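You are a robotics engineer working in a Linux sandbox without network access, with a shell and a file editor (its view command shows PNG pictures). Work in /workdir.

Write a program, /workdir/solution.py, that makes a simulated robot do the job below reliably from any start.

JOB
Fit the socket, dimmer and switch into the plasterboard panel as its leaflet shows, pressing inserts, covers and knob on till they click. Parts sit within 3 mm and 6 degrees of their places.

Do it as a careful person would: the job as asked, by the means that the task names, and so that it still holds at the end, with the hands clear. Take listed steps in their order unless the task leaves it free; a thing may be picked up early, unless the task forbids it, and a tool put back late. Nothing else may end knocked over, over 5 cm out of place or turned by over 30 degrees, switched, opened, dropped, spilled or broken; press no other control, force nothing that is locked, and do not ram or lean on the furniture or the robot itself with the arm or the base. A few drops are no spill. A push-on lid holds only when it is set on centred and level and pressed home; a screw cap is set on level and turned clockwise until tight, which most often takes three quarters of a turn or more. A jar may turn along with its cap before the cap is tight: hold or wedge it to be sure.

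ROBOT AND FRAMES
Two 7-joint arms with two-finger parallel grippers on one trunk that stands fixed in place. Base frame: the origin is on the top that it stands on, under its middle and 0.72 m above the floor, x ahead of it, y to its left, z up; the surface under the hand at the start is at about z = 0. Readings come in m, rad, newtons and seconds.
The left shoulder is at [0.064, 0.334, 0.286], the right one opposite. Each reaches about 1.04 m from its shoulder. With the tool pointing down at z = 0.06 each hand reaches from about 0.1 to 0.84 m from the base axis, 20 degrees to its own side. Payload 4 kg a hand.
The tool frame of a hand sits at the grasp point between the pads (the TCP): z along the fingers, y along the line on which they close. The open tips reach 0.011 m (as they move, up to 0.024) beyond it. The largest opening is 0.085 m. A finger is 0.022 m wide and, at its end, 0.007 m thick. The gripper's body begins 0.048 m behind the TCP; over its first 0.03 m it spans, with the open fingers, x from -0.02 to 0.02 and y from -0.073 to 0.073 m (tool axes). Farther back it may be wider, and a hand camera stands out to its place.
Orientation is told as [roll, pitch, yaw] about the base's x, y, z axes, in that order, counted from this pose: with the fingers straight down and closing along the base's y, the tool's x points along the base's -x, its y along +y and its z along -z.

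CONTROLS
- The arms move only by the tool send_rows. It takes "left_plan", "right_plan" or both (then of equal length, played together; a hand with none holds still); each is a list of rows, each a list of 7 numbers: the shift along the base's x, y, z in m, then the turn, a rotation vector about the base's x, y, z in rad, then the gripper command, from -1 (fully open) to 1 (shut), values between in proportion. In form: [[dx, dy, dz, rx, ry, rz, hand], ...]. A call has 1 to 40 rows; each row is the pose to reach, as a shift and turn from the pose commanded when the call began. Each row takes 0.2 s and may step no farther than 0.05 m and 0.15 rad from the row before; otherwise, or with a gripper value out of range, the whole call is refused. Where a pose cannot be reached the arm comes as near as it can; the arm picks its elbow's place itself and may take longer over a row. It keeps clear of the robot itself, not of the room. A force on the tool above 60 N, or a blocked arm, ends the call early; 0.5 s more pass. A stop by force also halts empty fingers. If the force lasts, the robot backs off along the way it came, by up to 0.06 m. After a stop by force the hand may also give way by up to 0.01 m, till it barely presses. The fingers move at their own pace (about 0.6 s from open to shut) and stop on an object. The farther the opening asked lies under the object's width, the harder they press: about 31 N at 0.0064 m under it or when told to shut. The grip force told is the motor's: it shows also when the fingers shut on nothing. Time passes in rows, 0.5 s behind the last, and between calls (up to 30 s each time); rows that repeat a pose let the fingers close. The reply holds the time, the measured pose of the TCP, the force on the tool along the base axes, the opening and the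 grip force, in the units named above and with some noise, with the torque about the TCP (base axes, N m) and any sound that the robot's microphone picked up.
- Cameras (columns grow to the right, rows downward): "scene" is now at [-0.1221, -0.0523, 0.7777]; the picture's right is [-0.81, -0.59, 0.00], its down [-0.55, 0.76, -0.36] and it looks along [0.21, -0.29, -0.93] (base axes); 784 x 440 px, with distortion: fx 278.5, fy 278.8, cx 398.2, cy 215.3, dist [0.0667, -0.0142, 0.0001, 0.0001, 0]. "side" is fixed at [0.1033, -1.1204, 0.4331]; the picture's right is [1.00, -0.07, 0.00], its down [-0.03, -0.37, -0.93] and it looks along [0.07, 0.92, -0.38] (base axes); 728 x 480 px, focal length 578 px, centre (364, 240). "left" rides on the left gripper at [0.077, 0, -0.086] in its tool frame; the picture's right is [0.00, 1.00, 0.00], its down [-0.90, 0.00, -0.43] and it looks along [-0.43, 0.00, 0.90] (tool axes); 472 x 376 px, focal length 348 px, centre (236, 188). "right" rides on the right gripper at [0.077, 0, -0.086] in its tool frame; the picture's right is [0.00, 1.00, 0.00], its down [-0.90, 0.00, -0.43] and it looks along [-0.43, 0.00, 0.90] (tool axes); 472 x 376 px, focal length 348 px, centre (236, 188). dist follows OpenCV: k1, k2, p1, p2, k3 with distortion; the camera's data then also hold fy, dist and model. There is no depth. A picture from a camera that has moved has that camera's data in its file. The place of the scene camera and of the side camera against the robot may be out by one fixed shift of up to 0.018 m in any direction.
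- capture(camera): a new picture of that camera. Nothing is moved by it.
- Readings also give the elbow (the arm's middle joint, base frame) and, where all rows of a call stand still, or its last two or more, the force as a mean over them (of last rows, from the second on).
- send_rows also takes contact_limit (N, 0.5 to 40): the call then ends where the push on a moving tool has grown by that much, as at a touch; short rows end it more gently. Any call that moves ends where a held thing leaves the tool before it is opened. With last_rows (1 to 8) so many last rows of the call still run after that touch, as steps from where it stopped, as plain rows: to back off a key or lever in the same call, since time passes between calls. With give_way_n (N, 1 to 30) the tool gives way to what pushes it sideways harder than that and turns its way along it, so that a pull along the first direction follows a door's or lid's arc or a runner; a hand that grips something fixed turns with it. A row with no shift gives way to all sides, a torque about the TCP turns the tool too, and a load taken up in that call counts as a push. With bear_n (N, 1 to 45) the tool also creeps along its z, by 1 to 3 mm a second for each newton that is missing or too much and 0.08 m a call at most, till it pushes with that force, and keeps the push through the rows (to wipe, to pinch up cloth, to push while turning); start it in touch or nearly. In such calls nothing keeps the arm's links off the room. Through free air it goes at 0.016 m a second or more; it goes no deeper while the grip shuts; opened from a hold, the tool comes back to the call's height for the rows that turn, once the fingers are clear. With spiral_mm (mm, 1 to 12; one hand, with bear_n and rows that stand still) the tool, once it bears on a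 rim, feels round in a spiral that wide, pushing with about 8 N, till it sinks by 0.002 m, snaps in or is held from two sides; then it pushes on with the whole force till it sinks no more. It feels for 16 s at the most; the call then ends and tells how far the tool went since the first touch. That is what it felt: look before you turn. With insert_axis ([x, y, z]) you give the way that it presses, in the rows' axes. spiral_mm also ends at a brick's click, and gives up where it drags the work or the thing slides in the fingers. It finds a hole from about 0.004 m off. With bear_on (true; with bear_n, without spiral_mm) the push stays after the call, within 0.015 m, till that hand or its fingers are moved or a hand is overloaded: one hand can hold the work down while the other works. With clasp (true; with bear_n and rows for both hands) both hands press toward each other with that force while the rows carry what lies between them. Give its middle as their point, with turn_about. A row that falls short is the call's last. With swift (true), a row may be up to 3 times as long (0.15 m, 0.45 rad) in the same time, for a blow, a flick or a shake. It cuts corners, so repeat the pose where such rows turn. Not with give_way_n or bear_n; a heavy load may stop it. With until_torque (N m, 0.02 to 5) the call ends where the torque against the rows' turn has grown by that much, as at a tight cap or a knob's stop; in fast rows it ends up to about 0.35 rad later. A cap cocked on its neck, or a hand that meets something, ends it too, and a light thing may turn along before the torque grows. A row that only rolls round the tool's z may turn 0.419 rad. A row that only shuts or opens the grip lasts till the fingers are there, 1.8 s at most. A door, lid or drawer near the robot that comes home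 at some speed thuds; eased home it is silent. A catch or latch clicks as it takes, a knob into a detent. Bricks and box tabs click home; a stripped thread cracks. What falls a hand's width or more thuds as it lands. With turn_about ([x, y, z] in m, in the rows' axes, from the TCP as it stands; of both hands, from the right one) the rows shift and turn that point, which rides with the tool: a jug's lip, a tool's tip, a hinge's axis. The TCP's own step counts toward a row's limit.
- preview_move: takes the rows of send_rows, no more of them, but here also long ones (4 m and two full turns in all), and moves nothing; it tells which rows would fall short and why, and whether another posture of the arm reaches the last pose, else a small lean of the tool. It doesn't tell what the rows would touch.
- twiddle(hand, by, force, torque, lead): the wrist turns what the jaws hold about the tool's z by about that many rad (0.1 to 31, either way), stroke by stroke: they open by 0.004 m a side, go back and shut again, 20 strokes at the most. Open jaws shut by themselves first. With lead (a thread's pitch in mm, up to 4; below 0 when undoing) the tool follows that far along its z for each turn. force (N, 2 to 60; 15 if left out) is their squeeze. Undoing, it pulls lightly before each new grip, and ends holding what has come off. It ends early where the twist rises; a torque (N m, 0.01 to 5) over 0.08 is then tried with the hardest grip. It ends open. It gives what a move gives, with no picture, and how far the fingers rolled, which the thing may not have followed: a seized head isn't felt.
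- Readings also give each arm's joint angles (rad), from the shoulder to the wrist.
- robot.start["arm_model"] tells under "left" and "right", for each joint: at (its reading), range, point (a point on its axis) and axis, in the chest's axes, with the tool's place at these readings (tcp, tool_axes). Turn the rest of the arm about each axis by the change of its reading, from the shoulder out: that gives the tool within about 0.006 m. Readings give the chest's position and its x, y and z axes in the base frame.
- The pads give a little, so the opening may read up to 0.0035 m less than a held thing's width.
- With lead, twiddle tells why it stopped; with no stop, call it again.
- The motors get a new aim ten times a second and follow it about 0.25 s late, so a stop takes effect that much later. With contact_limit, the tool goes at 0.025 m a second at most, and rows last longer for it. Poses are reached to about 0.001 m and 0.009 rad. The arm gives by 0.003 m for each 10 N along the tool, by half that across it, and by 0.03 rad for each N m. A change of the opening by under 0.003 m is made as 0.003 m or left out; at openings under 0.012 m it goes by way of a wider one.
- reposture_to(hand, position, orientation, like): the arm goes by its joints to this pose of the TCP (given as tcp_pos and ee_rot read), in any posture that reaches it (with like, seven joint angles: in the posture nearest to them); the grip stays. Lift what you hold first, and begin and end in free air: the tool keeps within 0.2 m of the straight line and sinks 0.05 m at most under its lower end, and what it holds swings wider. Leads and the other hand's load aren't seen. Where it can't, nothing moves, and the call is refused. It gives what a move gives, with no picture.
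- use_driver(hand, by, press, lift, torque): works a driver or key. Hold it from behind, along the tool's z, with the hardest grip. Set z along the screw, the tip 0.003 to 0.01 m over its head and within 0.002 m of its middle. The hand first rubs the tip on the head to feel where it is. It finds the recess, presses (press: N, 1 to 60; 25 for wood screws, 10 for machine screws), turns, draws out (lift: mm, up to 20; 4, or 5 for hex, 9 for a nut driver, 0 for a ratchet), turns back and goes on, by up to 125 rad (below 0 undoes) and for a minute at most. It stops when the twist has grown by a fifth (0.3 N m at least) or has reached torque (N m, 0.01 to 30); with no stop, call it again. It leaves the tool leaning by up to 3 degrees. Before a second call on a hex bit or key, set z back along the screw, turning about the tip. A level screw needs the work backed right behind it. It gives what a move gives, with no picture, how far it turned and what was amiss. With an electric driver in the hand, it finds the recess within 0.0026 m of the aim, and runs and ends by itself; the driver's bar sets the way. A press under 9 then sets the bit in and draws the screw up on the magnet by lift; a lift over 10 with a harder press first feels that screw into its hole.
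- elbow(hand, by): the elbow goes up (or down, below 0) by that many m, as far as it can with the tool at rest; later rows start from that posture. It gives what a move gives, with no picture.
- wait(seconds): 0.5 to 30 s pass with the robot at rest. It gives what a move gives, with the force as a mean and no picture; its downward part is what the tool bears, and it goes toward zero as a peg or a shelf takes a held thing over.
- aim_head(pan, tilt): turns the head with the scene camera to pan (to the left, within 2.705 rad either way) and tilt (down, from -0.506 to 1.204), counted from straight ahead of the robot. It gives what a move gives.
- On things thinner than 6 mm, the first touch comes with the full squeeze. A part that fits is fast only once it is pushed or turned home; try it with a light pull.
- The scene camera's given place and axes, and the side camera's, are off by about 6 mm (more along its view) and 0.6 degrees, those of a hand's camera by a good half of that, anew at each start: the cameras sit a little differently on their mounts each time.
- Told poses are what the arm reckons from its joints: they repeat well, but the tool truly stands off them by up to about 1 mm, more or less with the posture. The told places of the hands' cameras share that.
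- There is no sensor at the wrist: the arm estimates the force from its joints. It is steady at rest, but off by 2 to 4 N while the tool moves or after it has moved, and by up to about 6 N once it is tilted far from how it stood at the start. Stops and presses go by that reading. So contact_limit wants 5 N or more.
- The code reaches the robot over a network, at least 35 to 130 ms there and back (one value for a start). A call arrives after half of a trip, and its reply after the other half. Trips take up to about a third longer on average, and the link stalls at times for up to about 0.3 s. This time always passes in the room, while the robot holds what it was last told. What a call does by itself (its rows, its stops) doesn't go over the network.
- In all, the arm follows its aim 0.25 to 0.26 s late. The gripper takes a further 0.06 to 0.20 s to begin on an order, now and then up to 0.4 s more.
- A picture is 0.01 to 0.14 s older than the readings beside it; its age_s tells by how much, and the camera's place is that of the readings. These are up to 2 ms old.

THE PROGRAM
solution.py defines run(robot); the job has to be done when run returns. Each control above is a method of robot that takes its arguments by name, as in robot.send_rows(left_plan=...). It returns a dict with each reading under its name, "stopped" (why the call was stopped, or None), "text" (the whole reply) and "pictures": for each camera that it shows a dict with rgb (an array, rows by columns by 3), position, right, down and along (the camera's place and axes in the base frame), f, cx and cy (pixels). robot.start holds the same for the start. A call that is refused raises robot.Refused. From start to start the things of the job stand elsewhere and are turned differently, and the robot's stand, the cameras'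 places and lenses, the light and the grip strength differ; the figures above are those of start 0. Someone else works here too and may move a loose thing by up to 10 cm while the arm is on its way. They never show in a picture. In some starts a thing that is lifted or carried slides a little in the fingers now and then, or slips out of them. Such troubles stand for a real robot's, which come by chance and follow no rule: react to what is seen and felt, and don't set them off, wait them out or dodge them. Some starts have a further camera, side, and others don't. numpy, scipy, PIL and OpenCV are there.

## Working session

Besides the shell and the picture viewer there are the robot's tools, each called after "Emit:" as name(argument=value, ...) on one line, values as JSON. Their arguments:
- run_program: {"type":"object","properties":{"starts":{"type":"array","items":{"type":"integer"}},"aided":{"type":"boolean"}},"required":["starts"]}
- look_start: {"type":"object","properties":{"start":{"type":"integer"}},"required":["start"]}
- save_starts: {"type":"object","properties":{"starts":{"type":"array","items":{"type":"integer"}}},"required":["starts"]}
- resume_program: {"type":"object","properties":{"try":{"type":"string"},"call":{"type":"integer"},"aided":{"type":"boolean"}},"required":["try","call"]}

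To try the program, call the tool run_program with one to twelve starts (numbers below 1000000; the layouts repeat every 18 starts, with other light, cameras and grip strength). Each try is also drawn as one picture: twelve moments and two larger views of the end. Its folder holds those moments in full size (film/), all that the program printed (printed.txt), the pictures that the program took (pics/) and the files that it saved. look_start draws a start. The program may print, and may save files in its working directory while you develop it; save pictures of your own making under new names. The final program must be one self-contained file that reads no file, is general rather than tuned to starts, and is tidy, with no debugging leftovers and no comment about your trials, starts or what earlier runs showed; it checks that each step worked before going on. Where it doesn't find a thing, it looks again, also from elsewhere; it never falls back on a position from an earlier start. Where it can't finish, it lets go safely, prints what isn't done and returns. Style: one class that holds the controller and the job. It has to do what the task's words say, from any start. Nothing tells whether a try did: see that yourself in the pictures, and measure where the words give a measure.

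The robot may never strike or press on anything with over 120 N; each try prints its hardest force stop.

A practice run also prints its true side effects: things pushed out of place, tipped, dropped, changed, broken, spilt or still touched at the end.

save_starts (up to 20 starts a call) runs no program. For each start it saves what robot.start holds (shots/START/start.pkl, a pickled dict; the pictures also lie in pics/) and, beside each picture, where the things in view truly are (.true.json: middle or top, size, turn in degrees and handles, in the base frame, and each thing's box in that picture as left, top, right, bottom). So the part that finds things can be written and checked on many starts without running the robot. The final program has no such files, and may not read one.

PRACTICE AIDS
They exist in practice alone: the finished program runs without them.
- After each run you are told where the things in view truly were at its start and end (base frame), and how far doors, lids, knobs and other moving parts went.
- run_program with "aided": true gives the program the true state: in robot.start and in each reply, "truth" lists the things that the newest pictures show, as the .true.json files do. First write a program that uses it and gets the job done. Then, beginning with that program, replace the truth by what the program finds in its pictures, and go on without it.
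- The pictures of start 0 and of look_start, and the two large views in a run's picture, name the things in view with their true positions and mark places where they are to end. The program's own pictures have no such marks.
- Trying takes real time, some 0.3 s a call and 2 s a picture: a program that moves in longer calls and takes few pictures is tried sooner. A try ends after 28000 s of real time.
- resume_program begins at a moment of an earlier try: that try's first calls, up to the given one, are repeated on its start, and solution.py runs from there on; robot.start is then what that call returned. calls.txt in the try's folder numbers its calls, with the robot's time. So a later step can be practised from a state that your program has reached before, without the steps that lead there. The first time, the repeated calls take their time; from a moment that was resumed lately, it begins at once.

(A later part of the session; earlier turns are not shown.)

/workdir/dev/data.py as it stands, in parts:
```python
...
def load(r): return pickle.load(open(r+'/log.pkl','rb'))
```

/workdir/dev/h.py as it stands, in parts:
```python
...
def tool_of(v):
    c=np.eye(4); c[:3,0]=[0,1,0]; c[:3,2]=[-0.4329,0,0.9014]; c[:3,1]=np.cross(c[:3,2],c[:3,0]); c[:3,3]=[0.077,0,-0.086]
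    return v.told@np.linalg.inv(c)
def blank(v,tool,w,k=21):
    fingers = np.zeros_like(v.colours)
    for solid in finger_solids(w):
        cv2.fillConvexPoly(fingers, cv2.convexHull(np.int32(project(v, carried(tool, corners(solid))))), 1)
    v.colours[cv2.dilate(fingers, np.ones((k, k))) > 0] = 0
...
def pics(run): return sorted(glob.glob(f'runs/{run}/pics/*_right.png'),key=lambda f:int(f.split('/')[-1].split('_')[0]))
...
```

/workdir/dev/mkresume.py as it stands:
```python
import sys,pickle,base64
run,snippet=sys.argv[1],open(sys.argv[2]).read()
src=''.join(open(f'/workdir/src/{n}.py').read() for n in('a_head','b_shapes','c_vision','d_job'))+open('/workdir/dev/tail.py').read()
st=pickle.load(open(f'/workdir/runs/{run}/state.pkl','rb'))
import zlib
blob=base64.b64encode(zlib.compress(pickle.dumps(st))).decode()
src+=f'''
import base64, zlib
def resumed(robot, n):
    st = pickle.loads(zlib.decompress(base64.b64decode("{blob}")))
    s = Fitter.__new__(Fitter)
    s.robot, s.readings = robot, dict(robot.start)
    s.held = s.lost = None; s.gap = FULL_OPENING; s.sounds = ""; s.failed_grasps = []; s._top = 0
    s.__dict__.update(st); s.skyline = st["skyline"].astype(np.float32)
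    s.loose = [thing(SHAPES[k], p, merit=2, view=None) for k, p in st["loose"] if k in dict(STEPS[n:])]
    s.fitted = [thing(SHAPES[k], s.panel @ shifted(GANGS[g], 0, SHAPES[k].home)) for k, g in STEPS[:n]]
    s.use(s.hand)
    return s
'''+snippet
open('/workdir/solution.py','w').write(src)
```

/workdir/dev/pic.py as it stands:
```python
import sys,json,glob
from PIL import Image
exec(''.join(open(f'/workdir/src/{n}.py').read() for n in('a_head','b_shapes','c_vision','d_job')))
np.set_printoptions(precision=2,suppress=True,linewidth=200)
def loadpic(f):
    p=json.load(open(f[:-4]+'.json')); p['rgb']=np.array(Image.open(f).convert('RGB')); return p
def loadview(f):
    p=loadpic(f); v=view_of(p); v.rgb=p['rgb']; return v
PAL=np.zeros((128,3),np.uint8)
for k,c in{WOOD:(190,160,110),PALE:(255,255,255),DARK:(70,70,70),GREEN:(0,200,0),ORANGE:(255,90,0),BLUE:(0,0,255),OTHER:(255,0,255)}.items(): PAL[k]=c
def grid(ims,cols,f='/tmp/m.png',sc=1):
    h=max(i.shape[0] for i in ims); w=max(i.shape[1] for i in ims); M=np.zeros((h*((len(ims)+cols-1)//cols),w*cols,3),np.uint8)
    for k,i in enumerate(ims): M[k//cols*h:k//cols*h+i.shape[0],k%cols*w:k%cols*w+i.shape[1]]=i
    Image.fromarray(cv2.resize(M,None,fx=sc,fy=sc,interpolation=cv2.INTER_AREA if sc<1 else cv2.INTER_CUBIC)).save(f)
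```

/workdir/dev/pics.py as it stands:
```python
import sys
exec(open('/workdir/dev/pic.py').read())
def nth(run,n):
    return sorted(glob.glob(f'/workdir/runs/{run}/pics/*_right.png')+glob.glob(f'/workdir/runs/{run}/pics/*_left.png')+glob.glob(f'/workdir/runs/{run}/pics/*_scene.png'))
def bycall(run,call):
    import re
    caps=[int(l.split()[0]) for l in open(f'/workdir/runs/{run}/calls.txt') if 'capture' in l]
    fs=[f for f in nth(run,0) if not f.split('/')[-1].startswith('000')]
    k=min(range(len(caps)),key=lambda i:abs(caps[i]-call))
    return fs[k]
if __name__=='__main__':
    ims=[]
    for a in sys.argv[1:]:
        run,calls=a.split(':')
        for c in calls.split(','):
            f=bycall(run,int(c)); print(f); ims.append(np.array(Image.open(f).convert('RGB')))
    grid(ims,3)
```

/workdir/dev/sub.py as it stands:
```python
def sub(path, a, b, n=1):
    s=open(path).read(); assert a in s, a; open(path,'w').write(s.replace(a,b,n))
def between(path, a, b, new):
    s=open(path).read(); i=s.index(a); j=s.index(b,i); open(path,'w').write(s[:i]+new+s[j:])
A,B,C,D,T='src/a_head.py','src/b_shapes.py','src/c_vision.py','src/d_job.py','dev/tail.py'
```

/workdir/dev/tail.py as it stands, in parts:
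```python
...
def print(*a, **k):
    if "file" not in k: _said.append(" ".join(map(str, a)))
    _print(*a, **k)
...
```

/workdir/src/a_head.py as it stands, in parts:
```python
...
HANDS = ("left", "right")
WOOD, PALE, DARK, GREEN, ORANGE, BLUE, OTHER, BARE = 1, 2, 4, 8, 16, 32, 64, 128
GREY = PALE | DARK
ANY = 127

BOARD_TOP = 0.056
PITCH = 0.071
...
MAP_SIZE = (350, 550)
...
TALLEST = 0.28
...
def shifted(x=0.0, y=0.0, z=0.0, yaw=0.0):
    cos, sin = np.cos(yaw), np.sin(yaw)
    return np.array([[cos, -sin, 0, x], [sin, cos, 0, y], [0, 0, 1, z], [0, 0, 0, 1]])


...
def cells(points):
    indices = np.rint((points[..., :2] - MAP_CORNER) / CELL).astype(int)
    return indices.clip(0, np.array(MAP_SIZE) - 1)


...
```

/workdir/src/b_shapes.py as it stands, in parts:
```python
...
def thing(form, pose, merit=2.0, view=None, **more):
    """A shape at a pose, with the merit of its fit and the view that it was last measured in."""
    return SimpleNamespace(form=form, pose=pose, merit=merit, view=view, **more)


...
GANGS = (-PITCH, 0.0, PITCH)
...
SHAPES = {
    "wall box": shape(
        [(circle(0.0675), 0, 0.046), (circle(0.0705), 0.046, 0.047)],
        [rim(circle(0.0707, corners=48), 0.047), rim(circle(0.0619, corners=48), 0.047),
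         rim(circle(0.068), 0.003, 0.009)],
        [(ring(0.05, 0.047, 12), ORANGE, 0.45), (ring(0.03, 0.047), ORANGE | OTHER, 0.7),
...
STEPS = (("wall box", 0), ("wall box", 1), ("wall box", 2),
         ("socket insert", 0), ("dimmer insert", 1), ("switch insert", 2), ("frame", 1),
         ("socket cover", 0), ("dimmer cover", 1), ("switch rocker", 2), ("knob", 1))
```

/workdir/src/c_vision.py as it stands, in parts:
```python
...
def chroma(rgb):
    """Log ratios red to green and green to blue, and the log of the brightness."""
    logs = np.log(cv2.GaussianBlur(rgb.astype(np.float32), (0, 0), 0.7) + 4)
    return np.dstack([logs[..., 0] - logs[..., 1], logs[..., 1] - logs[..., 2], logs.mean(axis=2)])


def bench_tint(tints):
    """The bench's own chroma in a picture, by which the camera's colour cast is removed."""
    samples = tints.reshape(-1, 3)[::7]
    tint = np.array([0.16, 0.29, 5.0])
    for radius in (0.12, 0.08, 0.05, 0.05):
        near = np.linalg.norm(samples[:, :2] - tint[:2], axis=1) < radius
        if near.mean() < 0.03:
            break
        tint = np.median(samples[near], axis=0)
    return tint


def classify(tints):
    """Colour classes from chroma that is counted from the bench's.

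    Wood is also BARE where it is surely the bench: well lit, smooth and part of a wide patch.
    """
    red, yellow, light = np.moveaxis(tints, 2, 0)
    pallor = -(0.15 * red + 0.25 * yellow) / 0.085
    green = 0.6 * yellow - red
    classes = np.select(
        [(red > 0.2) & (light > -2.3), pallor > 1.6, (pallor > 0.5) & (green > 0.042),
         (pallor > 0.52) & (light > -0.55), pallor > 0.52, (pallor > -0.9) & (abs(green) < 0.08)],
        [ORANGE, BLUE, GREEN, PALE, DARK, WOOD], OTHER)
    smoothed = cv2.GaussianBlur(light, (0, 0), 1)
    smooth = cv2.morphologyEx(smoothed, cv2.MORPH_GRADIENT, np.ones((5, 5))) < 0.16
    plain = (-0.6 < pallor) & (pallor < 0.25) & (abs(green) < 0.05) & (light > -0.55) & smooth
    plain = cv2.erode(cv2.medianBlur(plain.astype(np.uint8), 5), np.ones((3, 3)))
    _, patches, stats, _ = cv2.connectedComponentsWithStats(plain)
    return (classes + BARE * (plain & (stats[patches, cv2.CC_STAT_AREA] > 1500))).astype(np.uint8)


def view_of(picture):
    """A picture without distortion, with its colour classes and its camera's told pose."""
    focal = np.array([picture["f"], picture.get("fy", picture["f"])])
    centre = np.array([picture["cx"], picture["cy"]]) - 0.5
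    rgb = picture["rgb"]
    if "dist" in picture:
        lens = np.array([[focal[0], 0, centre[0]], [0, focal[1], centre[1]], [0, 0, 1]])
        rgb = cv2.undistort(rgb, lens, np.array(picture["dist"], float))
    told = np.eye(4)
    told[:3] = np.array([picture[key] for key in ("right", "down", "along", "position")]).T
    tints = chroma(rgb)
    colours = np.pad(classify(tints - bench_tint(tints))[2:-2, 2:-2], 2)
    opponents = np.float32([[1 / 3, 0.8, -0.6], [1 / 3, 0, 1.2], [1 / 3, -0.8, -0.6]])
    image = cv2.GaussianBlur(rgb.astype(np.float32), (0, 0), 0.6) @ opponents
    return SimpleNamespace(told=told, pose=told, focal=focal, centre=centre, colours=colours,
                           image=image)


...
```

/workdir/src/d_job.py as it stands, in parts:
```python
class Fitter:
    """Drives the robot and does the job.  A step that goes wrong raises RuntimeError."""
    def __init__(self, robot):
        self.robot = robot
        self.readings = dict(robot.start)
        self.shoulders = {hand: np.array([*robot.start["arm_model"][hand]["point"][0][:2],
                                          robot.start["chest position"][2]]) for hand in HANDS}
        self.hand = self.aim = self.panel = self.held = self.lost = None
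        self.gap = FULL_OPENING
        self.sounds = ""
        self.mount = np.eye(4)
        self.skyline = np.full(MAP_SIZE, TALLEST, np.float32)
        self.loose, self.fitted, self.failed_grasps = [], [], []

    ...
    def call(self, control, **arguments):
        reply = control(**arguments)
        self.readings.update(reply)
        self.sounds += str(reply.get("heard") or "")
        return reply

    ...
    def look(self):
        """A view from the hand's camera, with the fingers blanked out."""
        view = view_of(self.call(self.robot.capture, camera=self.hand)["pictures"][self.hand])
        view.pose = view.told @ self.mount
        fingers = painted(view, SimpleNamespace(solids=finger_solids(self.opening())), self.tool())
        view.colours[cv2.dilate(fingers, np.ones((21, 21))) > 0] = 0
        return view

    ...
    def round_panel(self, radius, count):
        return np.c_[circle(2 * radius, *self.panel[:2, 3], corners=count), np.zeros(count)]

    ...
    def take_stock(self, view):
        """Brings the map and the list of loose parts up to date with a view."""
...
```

```bash
cd /workdir; cat > dev/stock.py <<'EOF'
exec(open('/workdir/dev/h.py').read())
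import collections, multiprocessing, os
cv2.setNumThreads(1)
def survey_files(run, hand):
    fs = sorted(glob.glob(f'/workdir/runs/{run}/pics/*_{hand}.png'), key=lambda f: int(f.split('/')[-1].split('_')[0]))
    n = int([l for l in open(f'/workdir/runs/{run}/log.txt') if l.startswith('calibrated')][-1].split()[2])
    return [f for f in fs if not f.split('/')[-1].startswith('000')][:n]
def stock(arg):
    run, gain = arg
    st = pickle.load(open(f'/workdir/runs/{run}/state.pkl', 'rb'))
    f = Fitter.__new__(Fitter); f.__dict__.update(st); f.skyline = np.full(MAP_SIZE, TALLEST, np.float32)
    f.loose = []; f.fitted = []; hits = collections.Counter()
    for fn in survey_files(run, st['hand']):
        p = loadpic(fn); p['rgb'] = np.uint8(np.clip(p['rgb'] * np.array(gain), 0, 255))
        v = view_of(p); blank(v, tool_of(v), 0.085); v.pose = v.told @ st['mount']
        f.take_stock(v)
        for q in f.loose:
            if q.view is v: hits[next(k for k, s in SHAPES.items() if s is q.form)] += 1
    want = collections.Counter(k for k, _ in STEPS)
    got = collections.Counter(next(k for k, s in SHAPES.items() if s is q.form) for q in f.loose)
    near = f.skyline[cells(f.round_panel(0.3, 200))[:, 0], cells(f.round_panel(0.3, 200))[:, 1]]
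    return run, gain, dict(want - got), dict(got - want), sum(hits.values()), min(hits[k] for k in want), round(float((near == 0).mean()), 2)
if __name__ == '__main__':
    gains = eval(sys.argv[1])
    runs = [os.path.basename(d) for pat in sys.argv[2:] for d in sorted(glob.glob(f'/workdir/runs/{pat}')) if os.path.exists(d + '/state.pkl') and 'start48' not in d]
    with multiprocessing.Pool(2) as pool:
        for g in gains:
            res = pool.map(stock, [(r, g) for r in runs])
            print('gain', g, 'missed', sum(sum(r[2].values()) for r in res), 'false', sum(sum(r[3].values()) for r in res), 'hits', sum(r[4] for r in res), 'free %.2f' % np.mean([r[6] for r in res]))
            for r in res:
                if r[2] or r[3]: print('   ', r[0], 'missed', r[2], 'false', r[3], r[4:])
EOF
export OMP_NUM_THREADS=1 OPENBLAS_NUM_THREADS=1; time python dev/stock.py '[(1,1,1)]' '030*' '038*' '043*' '046*'
```

```text
gain (1, 1, 1) missed 6 false 0 hits 800 free 0.68
    038_start45 missed {'dimmer insert': 1, 'dimmer cover': 1} false {} (18, 0, 0.68)
    046_start118 missed {'dimmer insert': 1, 'switch insert': 1, 'frame': 1, 'socket cover': 1} false {} (10, 0, 0.57)
real	5m40.834s
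user	8m54.931s
sys	0m47.902s
```

```bash
cd /workdir; cat > /tmp/a.py <<'EOF'
exec(open('/workdir/dev/stock.py').read().split("if __name__")[0])
ims=[]
for run,idx in (('046_start118',(1,4,8)),('038_start45',(1,4,8))):
    fs=survey_files(run,'right')
    for i in idx:
        v=loadview(fs[i]); ims+= [v.rgb, PAL[v.colours&127]]
        print(run,i,(v.rgb>=250).mean(axis=(0,1)), bench_tint(chroma(v.rgb)), np.median(v.rgb.reshape(-1,3),axis=0))
grid(ims,4,sc=0.75)
EOF
python /tmp/a.py
```

```text
046_start118 1 [0.08 0.02 0.  ] [0.23 0.31 5.12] [208. 168. 124.]
046_start118 4 [0.19 0.02 0.01] [0.22 0.29 5.13] [190. 154. 124.]
046_start118 8 [0.1  0.02 0.  ] [0.22 0.3  5.14] [205. 167. 127.]
038_start45 1 [0.01 0.   0.  ] [0.26 0.35 4.91] [175. 135.  94.]
038_start45 4 [0.07 0.03 0.  ] [0.24 0.33 5.1 ] [197. 156. 118.]
038_start45 8 [0.02 0.   0.  ] [0.24 0.33 5.03] [189. 150. 107.]
```

View /tmp/m.png

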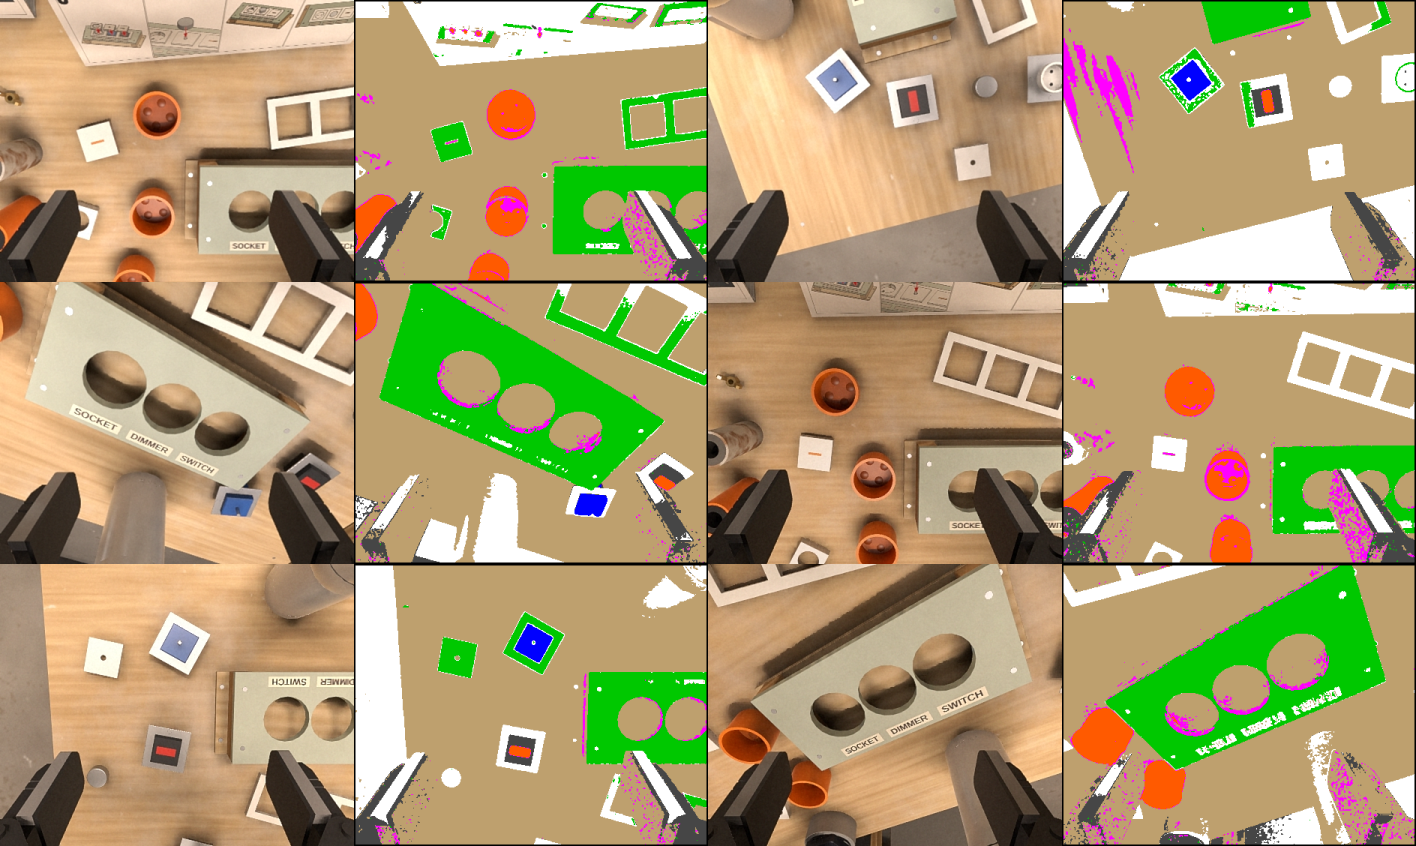

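```bash
cd /workdir; python - <<'EOF'
exec(open('dev/sub.py').read())
sub(C,'''def classify(tints):
    """Colour classes from chroma that is counted from the bench's.

    Wood is also BARE where it is surely the bench: well lit, smooth and part of a wide patch.
    """
    red, yellow, light = np.moveaxis(tints, 2, 0)
''','''def classify(rgb):
    """Colour classes from chroma that is counted from the bench's.

    Where the red channel is full, its true value is guessed from the other two.
    Wood is also BARE where it is surely the bench: well lit, smooth and part of a wide patch.
    """
    tints = chroma(rgb)
    red, yellow, light = np.moveaxis(tints - bench_tint(tints), 2, 0)
    red = np.where(cv2.blur(rgb[..., 0], (3, 3)) > 243, np.maximum(red, 0.6 * yellow), red)
''')
sub(C,'''    tints = chroma(rgb)
    colours = np.pad(classify(tints - bench_tint(tints))[2:-2, 2:-2], 2)
''','''    colours = np.pad(classify(rgb)[2:-2, 2:-2], 2)
''')
EOF
export OMP_NUM_THREADS=1 OPENBLAS_NUM_THREADS=1; time python dev/stock.py '[(1,1,1),(1.15,1.15,1.15),(1.3,1.3,1.3),(0.6,0.6,0.6),(1.08,1,0.9),(0.9,1,1.12)]' '038_start45' '046_start118' '046_start11[0-3]' '043_start100[056]' 043_start104
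```

```text
Still running in the background as job /tmp/bash_jobs.1000/2957aca221aa (pid 9890).
```

```bash
cat /tmp/bash_jobs.1000/2957aca221aa/stdout /tmp/bash_jobs.1000/2957aca221aa/stderr
```

```text
gain (1, 1, 1) missed 0 false 0 hits 227 free 0.68
gain (1.15, 1.15, 1.15) missed 4 false 0 hits 215 free 0.66
    046_start110 missed {'socket cover': 1} false {} (21, 0, 0.59)
    043_start1000 missed {'wall box': 1} false {} (23, 2, 0.64)
    043_start1005 missed {'wall box': 1} false {} (21, 2, 0.75)
    043_start1006 missed {'wall box': 1} false {} (19, 1, 0.61)
gain (1.3, 1.3, 1.3) missed 9 false 1 hits 190 free 0.59
    046_start118 missed {'wall box': 1} false {} (16, 1, 0.52)
    046_start110 missed {'wall box': 1, 'socket cover': 1, 'dimmer cover': 1} false {} (14, 0, 0.55)
    046_start113 missed {'wall box': 1} false {} (22, 1, 0.72)
    043_start1000 missed {'wall box': 1} false {} (21, 1, 0.49)
    043_start1006 missed {'wall box': 1} false {'knob': 1} (19, 1, 0.42)
    043_start104 missed {'dimmer insert': 1, 'socket cover': 1} false {} (19, 0, 0.54)
gain (0.6, 0.6, 0.6) missed 6 false 0 hits 211 free 0.67
    038_start45 missed {'dimmer insert': 1, 'dimmer cover': 1} false {} (17, 0, 0.68)
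    046_start118 missed {'dimmer insert': 1, 'switch insert': 1, 'frame': 1, 'socket cover': 1} false {} (10, 0, 0.58)
gain (1.08, 1, 0.9) missed 34 false 0 hits 147 free 0.54
    038_start45 missed {'socket insert': 1, 'dimmer insert': 1, 'switch insert': 1, 'frame': 1, 'socket cover': 1, 'dimmer cover': 1, 'switch rocker': 1, 'knob': 1} false {} (4, 0, 0.29)
    046_start118 missed {'socket insert': 1, 'dimmer insert': 1, 'switch insert': 1, 'frame': 1, 'socket cover': 1, 'dimmer cover': 1, 'switch rocker': 1, 'knob': 1} false {} (4, 0, 0.31)
    046_start111 missed {'socket insert': 1, 'frame': 1, 'knob': 1} false {} (15, 0, 0.77)
    046_start112 missed {'frame': 1, 'socket cover': 1, 'switch rocker': 1} false {} (18, 1, 0.77)
    043_start1000 missed {'frame': 1, 'socket cover': 1, 'switch rocker': 1} false {} (11, 0, 0.42)
    043_start1005 missed {'socket insert': 1, 'dimmer insert': 1, 'switch insert': 1, 'frame': 1, 'socket cover': 1, 'dimmer cover': 1, 'switch rocker': 1, 'knob': 1} false {} (5, 0, 0.2)
    043_start1006 missed {'wall box': 1} false {} (20, 1, 0.69)
gain (0.9, 1, 1.12) missed 40 false 0 hits 117 free 0.46
    038_start45 missed {'dimmer insert': 1, 'dimmer cover': 1} false {} (17, 0, 0.67)
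    046_start118 missed {'dimmer insert': 1, 'switch insert': 1, 'frame': 1, 'socket cover': 1} false {} (9, 0, 0.57)
    046_start110 missed {'socket insert': 1, 'dimmer insert': 1, 'switch insert': 1, 'frame': 1, 'socket cover': 1, 'dimmer cover': 1, 'switch rocker': 1, 'knob': 1} false {} (3, 0, 0.0)
    046_start111 missed {'dimmer cover': 1} false {} (19, 0, 0.69)
    046_start113 missed {'socket insert': 1, 'dimmer insert': 1, 'dimmer cover': 1, 'knob': 1} false {} (11, 0, 0.42)
    043_start1000 missed {'dimmer insert': 1, 'switch insert': 1, 'socket cover': 1, 'dimmer cover': 1} false {} (9, 0, 0.68)
    043_start1006 missed {'wall box': 2, 'socket insert': 1, 'dimmer insert': 1, 'switch insert': 1, 'frame': 1, 'socket cover': 1, 'dimmer cover': 1, 'switch rocker': 1, 'knob': 1} false {} (1, 0, 0.0)
    043_start104 missed {'socket insert': 1, 'dimmer insert': 1, 'switch insert': 1, 'frame': 1, 'socket cover': 1, 'dimmer cover': 1, 'knob': 1} false {} (4, 0, 0.2)

real	10m45.095s
user	16m20.682s
sys	1m22.901s
```

```bash
cd /workdir; cat dev/expo.py | head -30; cat > /tmp/a.py <<'EOF'
exec(open('/workdir/dev/stock.py').read().split("if __name__")[0])
seen={}
for d in sorted(glob.glob('runs/*_start*')):
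    run=os.path.basename(d); s=int(run.split('start')[1])
    if s in seen or not os.path.exists(d+'/state.pkl') or s==48: continue
    try:
        st=pickle.load(open(d+'/state.pkl','rb')); fs=survey_files(run,st['hand'])
    except Exception as e: continue
    if len(fs)<8: continue
    T=np.array([bench_tint(chroma(loadpic(f)['rgb'])) for f in fs])
    seen[s]=T
    print(s,np.median(T,axis=0),'spread',np.ptp(T,axis=0))
M=np.array([np.median(T,axis=0) for T in seen.values()]); print(M.mean(0),M.std(0),M.min(0),M.max(0),np.corrcoef(M[:,0],M[:,1])[0,1])
EOF
python /tmp/a.py | column -c 200
```

```text
exec(open('/workdir/dev/pic.py').read())
import os
for s in sorted(map(int,os.listdir('shots'))):
    if s<int(sys.argv[1]): continue
    out=[];flag=False
    for c in ('right','left','scene'):
        i=np.array(Image.open(f'shots/{s}/pics/000_{c}.png').convert('RGB'))
        sat=(i>=253).any(2).mean(); med=np.median(i.mean(2))
        out.append(f'{med:.0f}/{sat:.2f}')
        flag|= sat>0.06 or med<70
    if flag or len(sys.argv)>2: print(s,*out,'***'*int(flag),end=' | ')bash: column: command not found
Exception ignored on flushing sys.stdout:
BrokenPipeError: [Errno 32] Broken pipe
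```

```bash
cd /workdir; python /tmp/a.py | sed 's/spread//' | paste - - - 
```

```text
0 [0.14 0.28 5.04]  [0.02 0.04 0.28]	1 [0.14 0.27 5.05]  [0.02 0.04 0.25]	2 [0.17 0.29 4.9 ]  [0.03 0.05 0.31]
3 [0.15 0.27 5.07]  [0.03 0.05 0.38]	4 [0.14 0.28 4.92]  [0.02 0.04 0.32]	5 [0.16 0.3  4.91]  [0.03 0.05 0.16]
6 [0.14 0.28 5.11]  [0.02 0.03 0.21]	7 [0.15 0.27 4.95]  [0.02 0.05 0.3 ]	8 [0.14 0.29 4.98]  [0.02 0.03 0.23]
9 [0.14 0.3  4.93]  [0.03 0.05 0.25]	10 [0.16 0.25 4.92]  [0.02 0.05 0.34]	11 [0.16 0.27 4.96]  [0.02 0.03 0.24]
12 [0.16 0.27 5.  ]  [0.02 0.04 0.22]	13 [0.17 0.3  4.97]  [0.02 0.03 0.2 ]	14 [0.08 0.24 4.96]  [0.02 0.04 0.28]
15 [0.18 0.28 4.91]  [0.02 0.04 0.22]	16 [0.14 0.3  4.91]  [0.02 0.04 0.31]	17 [0.14 0.27 5.03]  [0.02 0.05 0.26]
36 [0.16 0.27 4.99]  [0.02 0.04 0.29]	37 [0.17 0.28 5.03]  [0.02 0.03 0.28]	38 [0.16 0.29 5.03]  [0.02 0.05 0.28]
39 [0.16 0.29 4.94]  [0.03 0.05 0.3 ]	40 [0.14 0.26 5.11]  [0.02 0.05 0.35]	41 [0.18 0.29 5.  ]  [0.02 0.05 0.24]
42 [0.14 0.26 5.09]  [0.02 0.03 0.23]	43 [0.1  0.26 5.07]  [0.02 0.03 0.23]	44 [0.19 0.32 4.95]  [0.02 0.05 0.27]
45 [0.25 0.34 5.  ]  [0.03 0.05 0.19]	46 [0.15 0.29 4.96]  [0.02 0.05 0.25]	47 [0.2  0.34 4.93]  [0.02 0.05 0.27]
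100 [0.17 0.3  5.04]  [0.03 0.05 0.3 ]	1000 [0.19 0.3  5.11]  [0.02 0.05 0.26]	1005 [0.25 0.34 4.9 ]  [0.06 0.13 1.34]
1006 [0.11 0.24 5.11]  [0.02 0.04 0.32]	101 [0.19 0.29 4.98]  [0.02 0.03 0.32]	102 [0.17 0.28 5.05]  [0.02 0.05 0.24]
103 [0.07 0.22 5.01]  [0.02 0.04 0.24]	104 [0.14 0.25 5.05]  [0.02 0.05 0.3 ]	105 [0.18 0.31 4.91]  [0.02 0.04 0.23]
106 [0.16 0.29 5.  ]  [0.02 0.05 0.29]	107 [0.18 0.3  5.18]  [0.03 0.06 0.24]	108 [0.18 0.3  4.9 ]  [0.02 0.04 0.3 ]
109 [0.16 0.23 4.88]  [0.02 0.04 0.25]	110 [0.12 0.26 5.01]  [0.02 0.05 0.22]	111 [0.17 0.3  5.04]  [0.02 0.04 0.39]
112 [0.17 0.3  4.9 ]  [0.02 0.03 0.26]	113 [0.14 0.29 4.91]  [0.02 0.05 0.26]	114 [0.2  0.31 4.99]  [0.02 0.04 0.2 ]
115 [0.17 0.3  4.94]  [0.02 0.05 0.3 ]	116 [0.15 0.24 4.93]  [0.03 0.05 0.33]	117 [0.18 0.3  5.05]  [0.02 0.05 0.35]
118 [0.23 0.31 5.13]  [0.03 0.06 0.28]	119 [0.08 0.24 5.01]  [0.02 0.04 0.25]	[0.16 0.28 4.99] [0.03 0.03 0.07] [0.07 0.22 4.88] [0.25 0.34 5.18] 0.822297109657546
```

```bash
cd /workdir; python - <<'EOF'
exec(open('dev/sub.py').read())
between(C,'def bench_tint(tints):','def classify(rgb):','''def bench_tint(tints, earlier):
    """The bench's chroma in a picture, sought near what the camera showed earlier, if known."""
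    samples = tints.reshape(-1, 3)[::7]

    def like(tint):
        return samples[np.linalg.norm((samples - tint) / (0.05, 0.05, 1.2), axis=1) < 1]

    starts = [np.median(earlier, axis=0)] if len(earlier) > 2 else BENCH_TINTS
    tint = max(starts, key=lambda start: len(like(start)))
    for _ in range(3):
        if len(like(tint)) > 0.03 * len(samples):
            tint = np.median(like(tint), axis=0)
    return tint


''')
sub(C,'''def classify(rgb):''','''def classify(tints, full):''')
sub(C,'''    tints = chroma(rgb)
    red, yellow, light = np.moveaxis(tints - bench_tint(tints), 2, 0)
    red = np.where(cv2.blur(rgb[..., 0], (3, 3)) > 243, np.maximum(red, 0.6 * yellow), red)
''','''    red, yellow, light = np.moveaxis(tints, 2, 0)
    red = np.where(full, np.maximum(red, 0.6 * yellow), red)
''')
sub(C,'''def view_of(picture):''','''def view_of(picture, earlier_tints=()):''')
sub(C,'''    colours = np.pad(classify(rgb)[2:-2, 2:-2], 2)
''','''    tints = chroma(rgb)
    tint = bench_tint(tints, earlier_tints)
    colours = np.pad(classify(tints - tint, cv2.blur(rgb[..., 0], (3, 3)) > 243)[2:-2, 2:-2], 2)
''')
sub(C,'''                           image=image)''','''                           image=image, tint=tint)''')
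sub(A,'''ANY = 127
''','''ANY = 127
BENCH_TINTS = np.linspace((0.03, 0.19, 5.0), (0.29, 0.37, 5.0), 13)
''')
sub(D,'''        view = view_of(self.call(self.robot.capture, camera=self.hand)["pictures"][self.hand])
''','''        picture = self.call(self.robot.capture, camera=self.hand)["pictures"][self.hand]
        view = view_of(picture, self.tints[self.hand])
        self.tints[self.hand].append(view.tint)
''')
sub(D,'''        self.mount = np.eye(4)
''','''        self.mount = np.eye(4)
        self.tints = {hand: [] for hand in HANDS}
''')
sub('dev/mkresume.py','s._top = 0','s._top = 0; s.tints = {h: [] for h in HANDS}')
sub('dev/stock.py','f.fitted = []; hits','f.fitted = []; tints = []; hits')
sub('dev/stock.py','v = view_of(p); ','v = view_of(p, tints); tints.append(v.tint); ')
EOF
sed -n '/^def bench_tint/,/^def carve/p' src/c_vision.py
cat > /tmp/a.py <<'EOF'
exec(open('/workdir/dev/stock.py').read().split("if __name__")[0])
def one(run):
    fs=[f for f in pics(run) if not f.split('/')[-1].startswith('000')]
    fs=fs[:11]+fs[11::4]
    rgbs=[loadpic(f)['rgb'][::2,::2] for f in fs]; out=[]
    ref=None
    for target in (None,(0.28,0.365),(0.04,0.2),(0.2,0.26),(0.12,0.31)):
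        g=np.ones(3) if target is None else np.exp([target[0]-ref[0],0,ref[1]-target[1]])
        T=[]
        for r in rgbs: T.append(bench_tint(chroma(np.uint8(np.clip(r*g,0,255))),T))
        T=np.array(T)
        if target is None: ref=np.median(T[:11],axis=0); T0=T
        dev=T[:,:2]-T0[:,:2]-(0 if target is None else np.array(target)-ref[:2])
        if target is None: dev=T[:,:2]-ref[:2]
        out.append('%.3f(%d)'%(np.linalg.norm(dev,axis=1).max(),np.linalg.norm(dev,axis=1).argmax()))
    return run,ref,out
runs=[os.path.basename(d) for d in sorted(glob.glob('runs/04[36]_*')) if 'start48' not in d]
with multiprocessing.Pool(2) as p:
    for r in p.imap(one,runs): print(*r)
EOF
export OMP_NUM_THREADS=1 OPENBLAS_NUM_THREADS=1; time python /tmp/a.py
```

```text
def bench_tint(tints, earlier):
    """The bench's chroma in a picture, sought near what the camera showed earlier, if known."""
    samples = tints.reshape(-1, 3)[::7]

    def like(tint):
        return samples[np.linalg.norm((samples - tint) / (0.05, 0.05, 1.2), axis=1) < 1]

    starts = [np.median(earlier, axis=0)] if len(earlier) > 2 else BENCH_TINTS
    tint = max(starts, key=lambda start: len(like(start)))
    for _ in range(3):
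        if len(like(tint)) > 0.03 * len(samples):
            tint = np.median(like(tint), axis=0)
    return tint


def classify(tints, full):
    """Colour classes from chroma that is counted from the bench's.

    Where the red channel is full, its true value is guessed from the other two.
    Wood is also BARE where it is surely the bench: well lit, smooth and part of a wide patch.
    """
    red, yellow, light = np.moveaxis(tints, 2, 0)
    red = np.where(full, np.maximum(red, 0.6 * yellow), red)
    pallor = -(0.15 * red + 0.25 * yellow) / 0.085
    green = 0.6 * yellow - red
    classes = np.select(
        [(red > 0.2) & (light > -2.3), pallor > 1.6, (pallor > 0.5) & (green > 0.042),
         (pallor > 0.52) & (light > -0.55), pallor > 0.52, (pallor > -0.9) & (abs(green) < 0.08)],
        [ORANGE, BLUE, GREEN, PALE, DARK, WOOD], OTHER)
    smoothed = cv2.GaussianBlur(light, (0, 0), 1)
    smooth = cv2.morphologyEx(smoothed, cv2.MORPH_GRADIENT, np.ones((5, 5))) < 0.16
    plain = (-0.6 < pallor) & (pallor < 0.25) & (abs(green) < 0.05) & (light > -0.55) & smooth
    plain = cv2.erode(cv2.medianBlur(plain.astype(np.uint8), 5), np.ones((3, 3)))
    _, patches, stats, _ = cv2.connectedComponentsWithStats(plain)
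    return (classes + BARE * (plain & (stats[patches, cv2.CC_STAT_AREA] > 1500))).astype(np.uint8)


def view_of(picture, earlier_tints=()):
    """A picture without distortion, with its colour classes and its camera's told pose."""
    focal = np.array([picture["f"], picture.get("fy", picture["f"])])
    centre = np.array([picture["cx"], picture["cy"]]) - 0.5
    rgb = picture["rgb"]
    if "dist" in picture:
        lens = np.array([[focal[0], 0, centre[0]], [0, focal[1], centre[1]], [0, 0, 1]])
        rgb = cv2.undistort(rgb, lens, np.array(picture["dist"], float))
    told = np.eye(4)
    told[:3] = np.array([picture[key] for key in ("right", "down", "along", "position")]).T
    tints = chroma(rgb)
    tint = bench_tint(tints, earlier_tints)
    colours = np.pad(classify(tints - tint, cv2.blur(rgb[..., 0], (3, 3)) > 243)[2:-2, 2:-2], 2)
    opponents = np.float32([[1 / 3, 0.8, -0.6], [1 / 3, 0, 1.2], [1 / 3, -0.8, -0.6]])
    image = cv2.GaussianBlur(rgb.astype(np.float32), (0, 0), 0.6) @ opponents
    return SimpleNamespace(told=told, pose=told, focal=focal, centre=centre, colours=colours,
                           image=image, tint=tint)


def carve(skyline, view):
043_start100 [0.17 0.3  5.04] ['0.039(25)', '0.011(37)', '0.010(29)', '0.027(0)', '0.010(0)']
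043_start1000 [0.19 0.3  5.13] ['0.052(33)', '0.030(30)', '0.009(15)', '0.018(0)', '0.021(0)']
043_start1005 [0.26 0.37 4.88] ['0.044(20)', '0.010(23)', '0.023(0)', '0.025(0)', '0.025(0)']
043_start1006 [0.11 0.24 5.11] ['0.043(22)', '0.021(28)', '0.007(27)', '0.015(20)', '0.045(0)']
043_start101 [0.2  0.29 4.96] ['0.048(29)', '0.010(21)', '0.011(18)', '0.009(23)', '0.049(0)']
043_start102 [0.17 0.28 5.05] ['0.032(5)', '0.020(19)', '0.008(21)', '0.009(0)', '0.039(0)']
043_start103 [0.07 0.22 4.97] ['0.051(29)', '0.013(20)', '0.009(20)', '0.011(20)', '0.041(0)']
043_start104 [0.14 0.25 5.04] ['0.050(29)', '0.010(22)', '0.007(27)', '0.019(0)', '0.019(0)']
043_start105 [0.18 0.31 4.91] ['0.052(21)', '0.009(16)', '0.011(20)', '0.017(0)', '0.036(0)']
043_start106 [0.16 0.29 5.  ] ['0.054(18)', '0.009(15)', '0.009(18)', '0.016(0)', '0.032(0)']
numpy/_core/fromnumeric.py:3860: RuntimeWarning: Mean of empty slice.
  return _methods._mean(a, axis=axis, dtype=dtype,
numpy/_core/_methods.py:144: RuntimeWarning: invalid value encountered in scalar divide
  ret = ret.dtype.type(ret / rcount)
multiprocessing.pool.RemoteTraceback: 
"""
Traceback (most recent call last):
  File "/tmp/a.py", line 13, in one
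    dev=T[:,:2]-T0[:,:2]-(0 if target is None else np.array(target)-ref[:2])
        ~^^^^^^
IndexError: too many indices for array: array is 1-dimensional, but 2 were indexed
"""

The above exception was the direct cause of the following exception:

Traceback (most recent call last):
  File "/tmp/a.py", line 19, in <module>
    for r in p.imap(one,runs): print(*r)
             ~~~~~~^^^^^^^^^^
IndexError: too many indices for array: array is 1-dimensional, but 2 were indexed

real	0m10.308s
user	0m15.106s
sys	0m0.415s
```

```bash
cd /workdir; grep -n "" runs/046_start117/log.txt | sed -n '/dimmer cover/,$p' | head -40 | cut -c1-220; ls runs/046_start117/pics | sed -n '85,100p' | tr '\n' ' '; grep -n capture runs/046_start117/calls.txt | wc -l; cat runs/046_start117/printed.txt | tail
```

```text
14:loose [('frame', 436.0, -275.0), ('wall box', 413.0, -4.0), ('socket cover', 113.0, 60.0), ('switch rocker', 310.0, 39.0), ('wall box', 149.0, -64.0), ('dimmer insert', 148.0, -511.0), ('socket insert', 516.0, -481.0)
15:== start ('wall box', 0)
16:  plan wall box [276.6 -59.2   0. ] -21.0 cost 0.11 turn -135 lean -0.07 final
17:  travel #35 [281.8 -56.9 117.5] -156.0 [0.37, 0.86, 0.14, -0.44, -0.07, 0.0] j [ 0.3  0.5 -0.7  2.   0.4  0.8 -0.9]
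18:  plan wall box [276.5 -59.6   0. ] -21.0 cost -0.19 turn -135 lean -0.07 final
19:  measure True [ 0.   0.  -0.2] [ 0. -0. -0.] sup 0.99
20:  measure True [-0.3  0.  -0. ] [0. 0. 0.] sup 0.96
21:  travel #47 [ 260.7 -208.3  126.9] -135.0 [0.26, 0.57, 0.15, 0.22, -0.07, 0.0] j [-0.2  0.3 -0.9  2.3  0.4  0.7 -0.3]
22:  held  [-0.  -0.6 -0.3] [-2. -2. -0.] sup 0.94 top 0.13
23:  drift 1 [ 0.1 -0.2 -0. ] [-0.  0. -0.] sup 0.93 n 137
24:   #53 t=115 {'contact_limit': 7} z=74.4 tip=56.8 F [-1.2, -1.7, 1.3] w 0.0673 the force on the tool changed by as much 
25:  lower_in True [-0.4 -0.1 11.1] [ 0. -1. -1.]
26:  drift 1 [ 0.1 -0.3  0.1] [-0.  0. -0.] sup 0.96 n 234
27:  inspect [ 0.3 -0.5 -0.3] [-0.  4. -0.] sup 0.99 n 143
28:== ('wall box', 0) None t=119 #57
29:== start ('wall box', 1)
30:  plan wall box [149.3 -64.5   0. ] -31.5 cost 0.24 turn -158 lean -0.14 final
31:  travel #59 [160.6 -66.2 117.7] 171.0 [0.29, 1.06, 0.14, -1.22, -0.14, -0.0] j [ 0.5  0.4 -0.7  2.3  0.2  0.6 -1.4]
32:  plan wall box [149.1 -64.5  -0.1] -31.5 cost -0.06 turn -158 lean -0.14 final
33:  measure True [-0.3 -0.  -0.1] [ 0. -0.  0.] sup 0.98
34:  measure True [-0.1 -0.2 -0.1] [ 0. -0. -0.] sup 0.99
35:  travel #74 [ 262.1 -279.3  127.6] -157.5 [0.25, 0.27, 0.15, 0.12, -0.14, -0.0] j [-0.4  0.3 -0.8  2.4  0.3  0.7 -0.2]
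36:  held  [ 0.8  0.1 -0. ] [-2. -1.  0.] sup 0.99 top 0.13
37:  drift 2 [ 0.3 -0.4 -0.1] [0. 0. 1.] sup 0.78 n 209
38:   #80 t=153 {'contact_limit': 7} z=75.3 tip=57.1 F [-2.5, -2.0, 2.9] w 0.0673 the force on the tool changed by as much 
39:  lower_in True [-0.1  0.6 11.8] [11. -2.  4.]
40:  drift 2 [-0.2 -0.2  0.2] [-0.  1. -2.] sup 0.90 n 304
41:  inspect [-0.6 -0.3 -0.1] [ 1.  0. 26.] sup 0.98 n 141
42:== ('wall box', 1) None t=157 #84
43:== start ('wall box', 2)
44:  plan wall box [413.3  -4.   -0. ] -21.0 cost 0.38 turn 135 lean -0.21 final
45:  travel #86 [420.2 -19.6 117.4] 114.0 [0.46, 0.58, 0.13, -1.73, -0.21, 0.0] j [ 0.3  0.6 -0.4  1.7  0.   0.8 -1.8]
46:  plan wall box [412.8  -3.8  -0. ] -24.0 cost 0.09 turn 135 lean -0.21 final
47:  measure True [-0.1 -0.  -0.1] [-0.  0. -0.] sup 0.94
48:  measure True [-0.1  0.1  0.2] [-0.  0. -0.] sup 0.93
49:  travel #97 [ 262.4 -353.7  128.1] 135.0 [0.26, -0.27, 0.15, -0.51, -0.21, 0.0] j [-0.6  0.2 -0.4  2.3 -0.   0.7 -0.6]
50:  held  [0.5 0.2 0.1] [ 2. -6. -0.] sup 0.97 top 0.13
51:  drift 3 [0.2 0.2 0. ] [0. 0. 0.] sup 0.81 n 150
52:   #102 t=190 {'contact_limit': 7} z=75.4 tip=56.6 F [-1.3, -2.2, 1.3] w 0.0673 the force on the tool changed by as much 
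53:  lower_in True [-0.2  0.1 11.4] [2. 1. 2.]
187_right.json 187_right.png 189_right.json 189_right.png 200_right.json 200_right.png 204_right.json 204_right.png 208_right.json 208_right.png 213_right.json 213_right.png 218_right.json 218_right.png 228_right.json 228_right.png 99
dimmer cover: it slipped out of the fingers
a part was not found
Not fitted: dimmer cover, switch rocker, knob
```

```bash
cd /workdir; sed -n "/== start ('dimmer cover'/,\$p" runs/046_start117/log.txt | head -28 | cut -c1-200; ls runs/046_start117/pics/*.png | sed 's/.*\///; s/_.*//' | sort -n | tr '\n' ' '
cat > dev/trace.py <<'EOF'
exec(open('/workdir/dev/h.py').read())
def fitter_at(run, n):
    st = pickle.load(open(f'/workdir/runs/{run}/state.pkl', 'rb'))
    f = Fitter.__new__(Fitter); f.__dict__.update(st); f.skyline = st['skyline'].astype(np.float32)
    f.loose = [thing(SHAPES[k], p) for k, p in st['loose'] if k in dict(STEPS[n + 1:])]
    f.fitted = [thing(SHAPES[k], f.panel @ shifted(GANGS[g], 0, SHAPES[k].home)) for k, g in STEPS[:n]]
    return f
def views_at(f, run, numbers):
    out = []
    for k in numbers:
        v = loadview(f'/workdir/runs/{run}/pics/{k:03d}_{f.hand}.png'); v.pose = v.told @ f.mount; blank(v, tool_of(v), 0.085); out.append(v)
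    return out
EOF
```

```text
== start ('dimmer cover', 1)
  plan dimmer cover [ 168.7 -632.2    0. ] 77.3 cost 0.23 turn 90 lean -0.14 final
  travel #265 [ 180.3 -634.8   91.6] 167.3 [0.35, -1.09, 0.11, 0.87, -0.14, -0.0] j [-1.1  0.5 -0.   2.1  0.2  0.7  0.7]
  plan dimmer cover [ 168.3 -632.8   -0.2] 77.8 cost -0.07 turn 90 lean -0.14 final
  measure True [ 0.3 -0.1 -0. ] [0. 1. 2.] sup 0.95
  measure True [-0.7  0.2 -0.3] [-0. -1. -1.] sup 0.99
  travel #277 [ 262.7 -280.2  130.3] -180.0 [0.25, 0.2, 0.15, -0.2, -0.14, -0.0] j [-0.1  0.2 -0.3  2.4  0.   0.7 -0.3]
  held  [-0.5  0.   0.1] [-1. 39.  3.] sup 0.86 top 0.13
  travel #279 [ 262.7 -520.2  130.3] -180.0 [0.31, -0.66, 0.15, 0.66, -0.14, -0.0] j [-0.7  0.3 -0.1  2.2  0.2  0.8  0.5]
  held  [ 0.1 -0.1  0.4] [-0. 32.  1.] sup 0.79 top 0.13
  held SLID [-1.3 -0.1 -0.8] [-2. 50.  0.] sup 0.86 top 0.13
  held  [-0. -0. -0.] [-0.  0. -0.] sup 0.86 top 0.13
   #281 t=452 {} z=131.1 tip=105.8 F [-0.4, -1.7, -0.6] w 0.0 the held thing left the tool; the comman 
  RECOVER #281 pic 64  w 0.0 [ 262.6 -280.1  131.1] 179.7 sup 0.86 ['dimmer cover: it slipped out of the fingers']
  travel #284 [ 340.6 -522.   326.3] 145.6 [0.34, -0.6, 0.35, 0.0, 0.0, 0.0] j [-0.5  0.1  0.1  1.7 -0.   1.3  0. ]
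  travel #285 [ 340.6 -522.   326.3] 145.6 [0.34, -0.6, 0.35, 0.0, 0.0, 0.0] j [-0.5  0.1  0.1  1.7 -0.   1.3  0. ]
  travel #287 [ 259.9 -241.1  210.9] 90.0 [0.27, 0.73, 0.22, -2.3, 0.3, 0.0] j [ 0.9  0.1  0.1  2.2  0.2  1.1 -2.4]
  travel #290 [ 229.8 -228.   203.5] 120.0 [0.24, 1.13, 0.2, -2.18, 0.45, 0.0] j [ 1.1  0.  -0.1  2.3  0.4  1.1 -2.4]
  travel #293 [ 279.6 -260.5  213.5] -135.0 [0.27, 0.38, 0.23, 0.4, -0.15, 0.0] j [ 0.3  0.1 -0.1  2.2  0.1  1.1  0.4]
  travel #296 [ 259.9 -340.5  203.5] -90.0 [0.25, -0.63, 0.2, 2.2, 0.45, 0.0] j [-0.8  0.1 -0.1  2.3 -0.4  1.1  2.4]
  travel #298 [ 340.6 -522.   326.3] 145.6 [0.34, -0.6, 0.35, 0.0, 0.0, 0.0] j [-0.6  0.1 -0.   1.7  0.   1.3  0. ]
  SEARCH dimmer cover [ 259.9 -280.2   66. ] #285-298 [] merits [(-567, 0.3), (-572, 0.0), (-592, 0.0), (-808, 0.1)]
  travel #300 [ 279.8 -250.3  274.8] 60.0 [0.31, 0.54, 0.28, -2.63, 0.3, 0.0] j [ 0.5  0.1  0.   2.   0.2  1.4 -2.7]
  travel #303 [ 277.1 -250.4  274.8] 60.0 [0.31, 0.54, 0.28, -2.64, 0.3, 0.0] j [ 0.5  0.1  0.   2.   0.1  1.4 -2.7]
  travel #306 [ 455.6 -255.9  274.8] 135.0 [0.36, 0.4, 0.28, -1.18, 0.3, 0.0] j [ 0.4  0.2 -0.   1.8  0.3  1.1 -1.3]
  travel #309 [ 362.7 -108.2  274.8] 180.0 [0.31, 0.81, 0.28, -0.81, 0.3, 0.0] j [ 0.6  0.1 -0.3  2.   0.3  0.9 -1. ]
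  travel #312 [181.2 -48.5 274.8] 150.0 [0.33, 1.44, 0.28, -1.97, 0.3, 0.0] j [ 1.2  0.1 -0.3  1.9  0.3  1.3 -2.1]
  travel #316 [ 134.2 -165.3  266.6] 15.0 [0.29, 0.77, 0.26, 2.63, 0.45, 0.0] j [ 0.2  0.1 -0.6  2.1 -0.2  1.4  2.7]
000 000 000 000 005 008 012 015 019 023 026 030 033 037 041 046 053 055 060 071 075 082 087 092 103 107 112 115 119 129 132 139 144 149 151 153 160 165 168 175 180 185 187 189 200 204 208 213 218 228 232 237 243 247 252 254 256 265 269 275 277 282 300 303 309 311 316 318 326 330 333 336 341 344 347 350 353 358 361 364 367 370 374 377 382 385 388 391 398 401 404 407 410 413 416 420 423 426 429 433 437 440 443 
```

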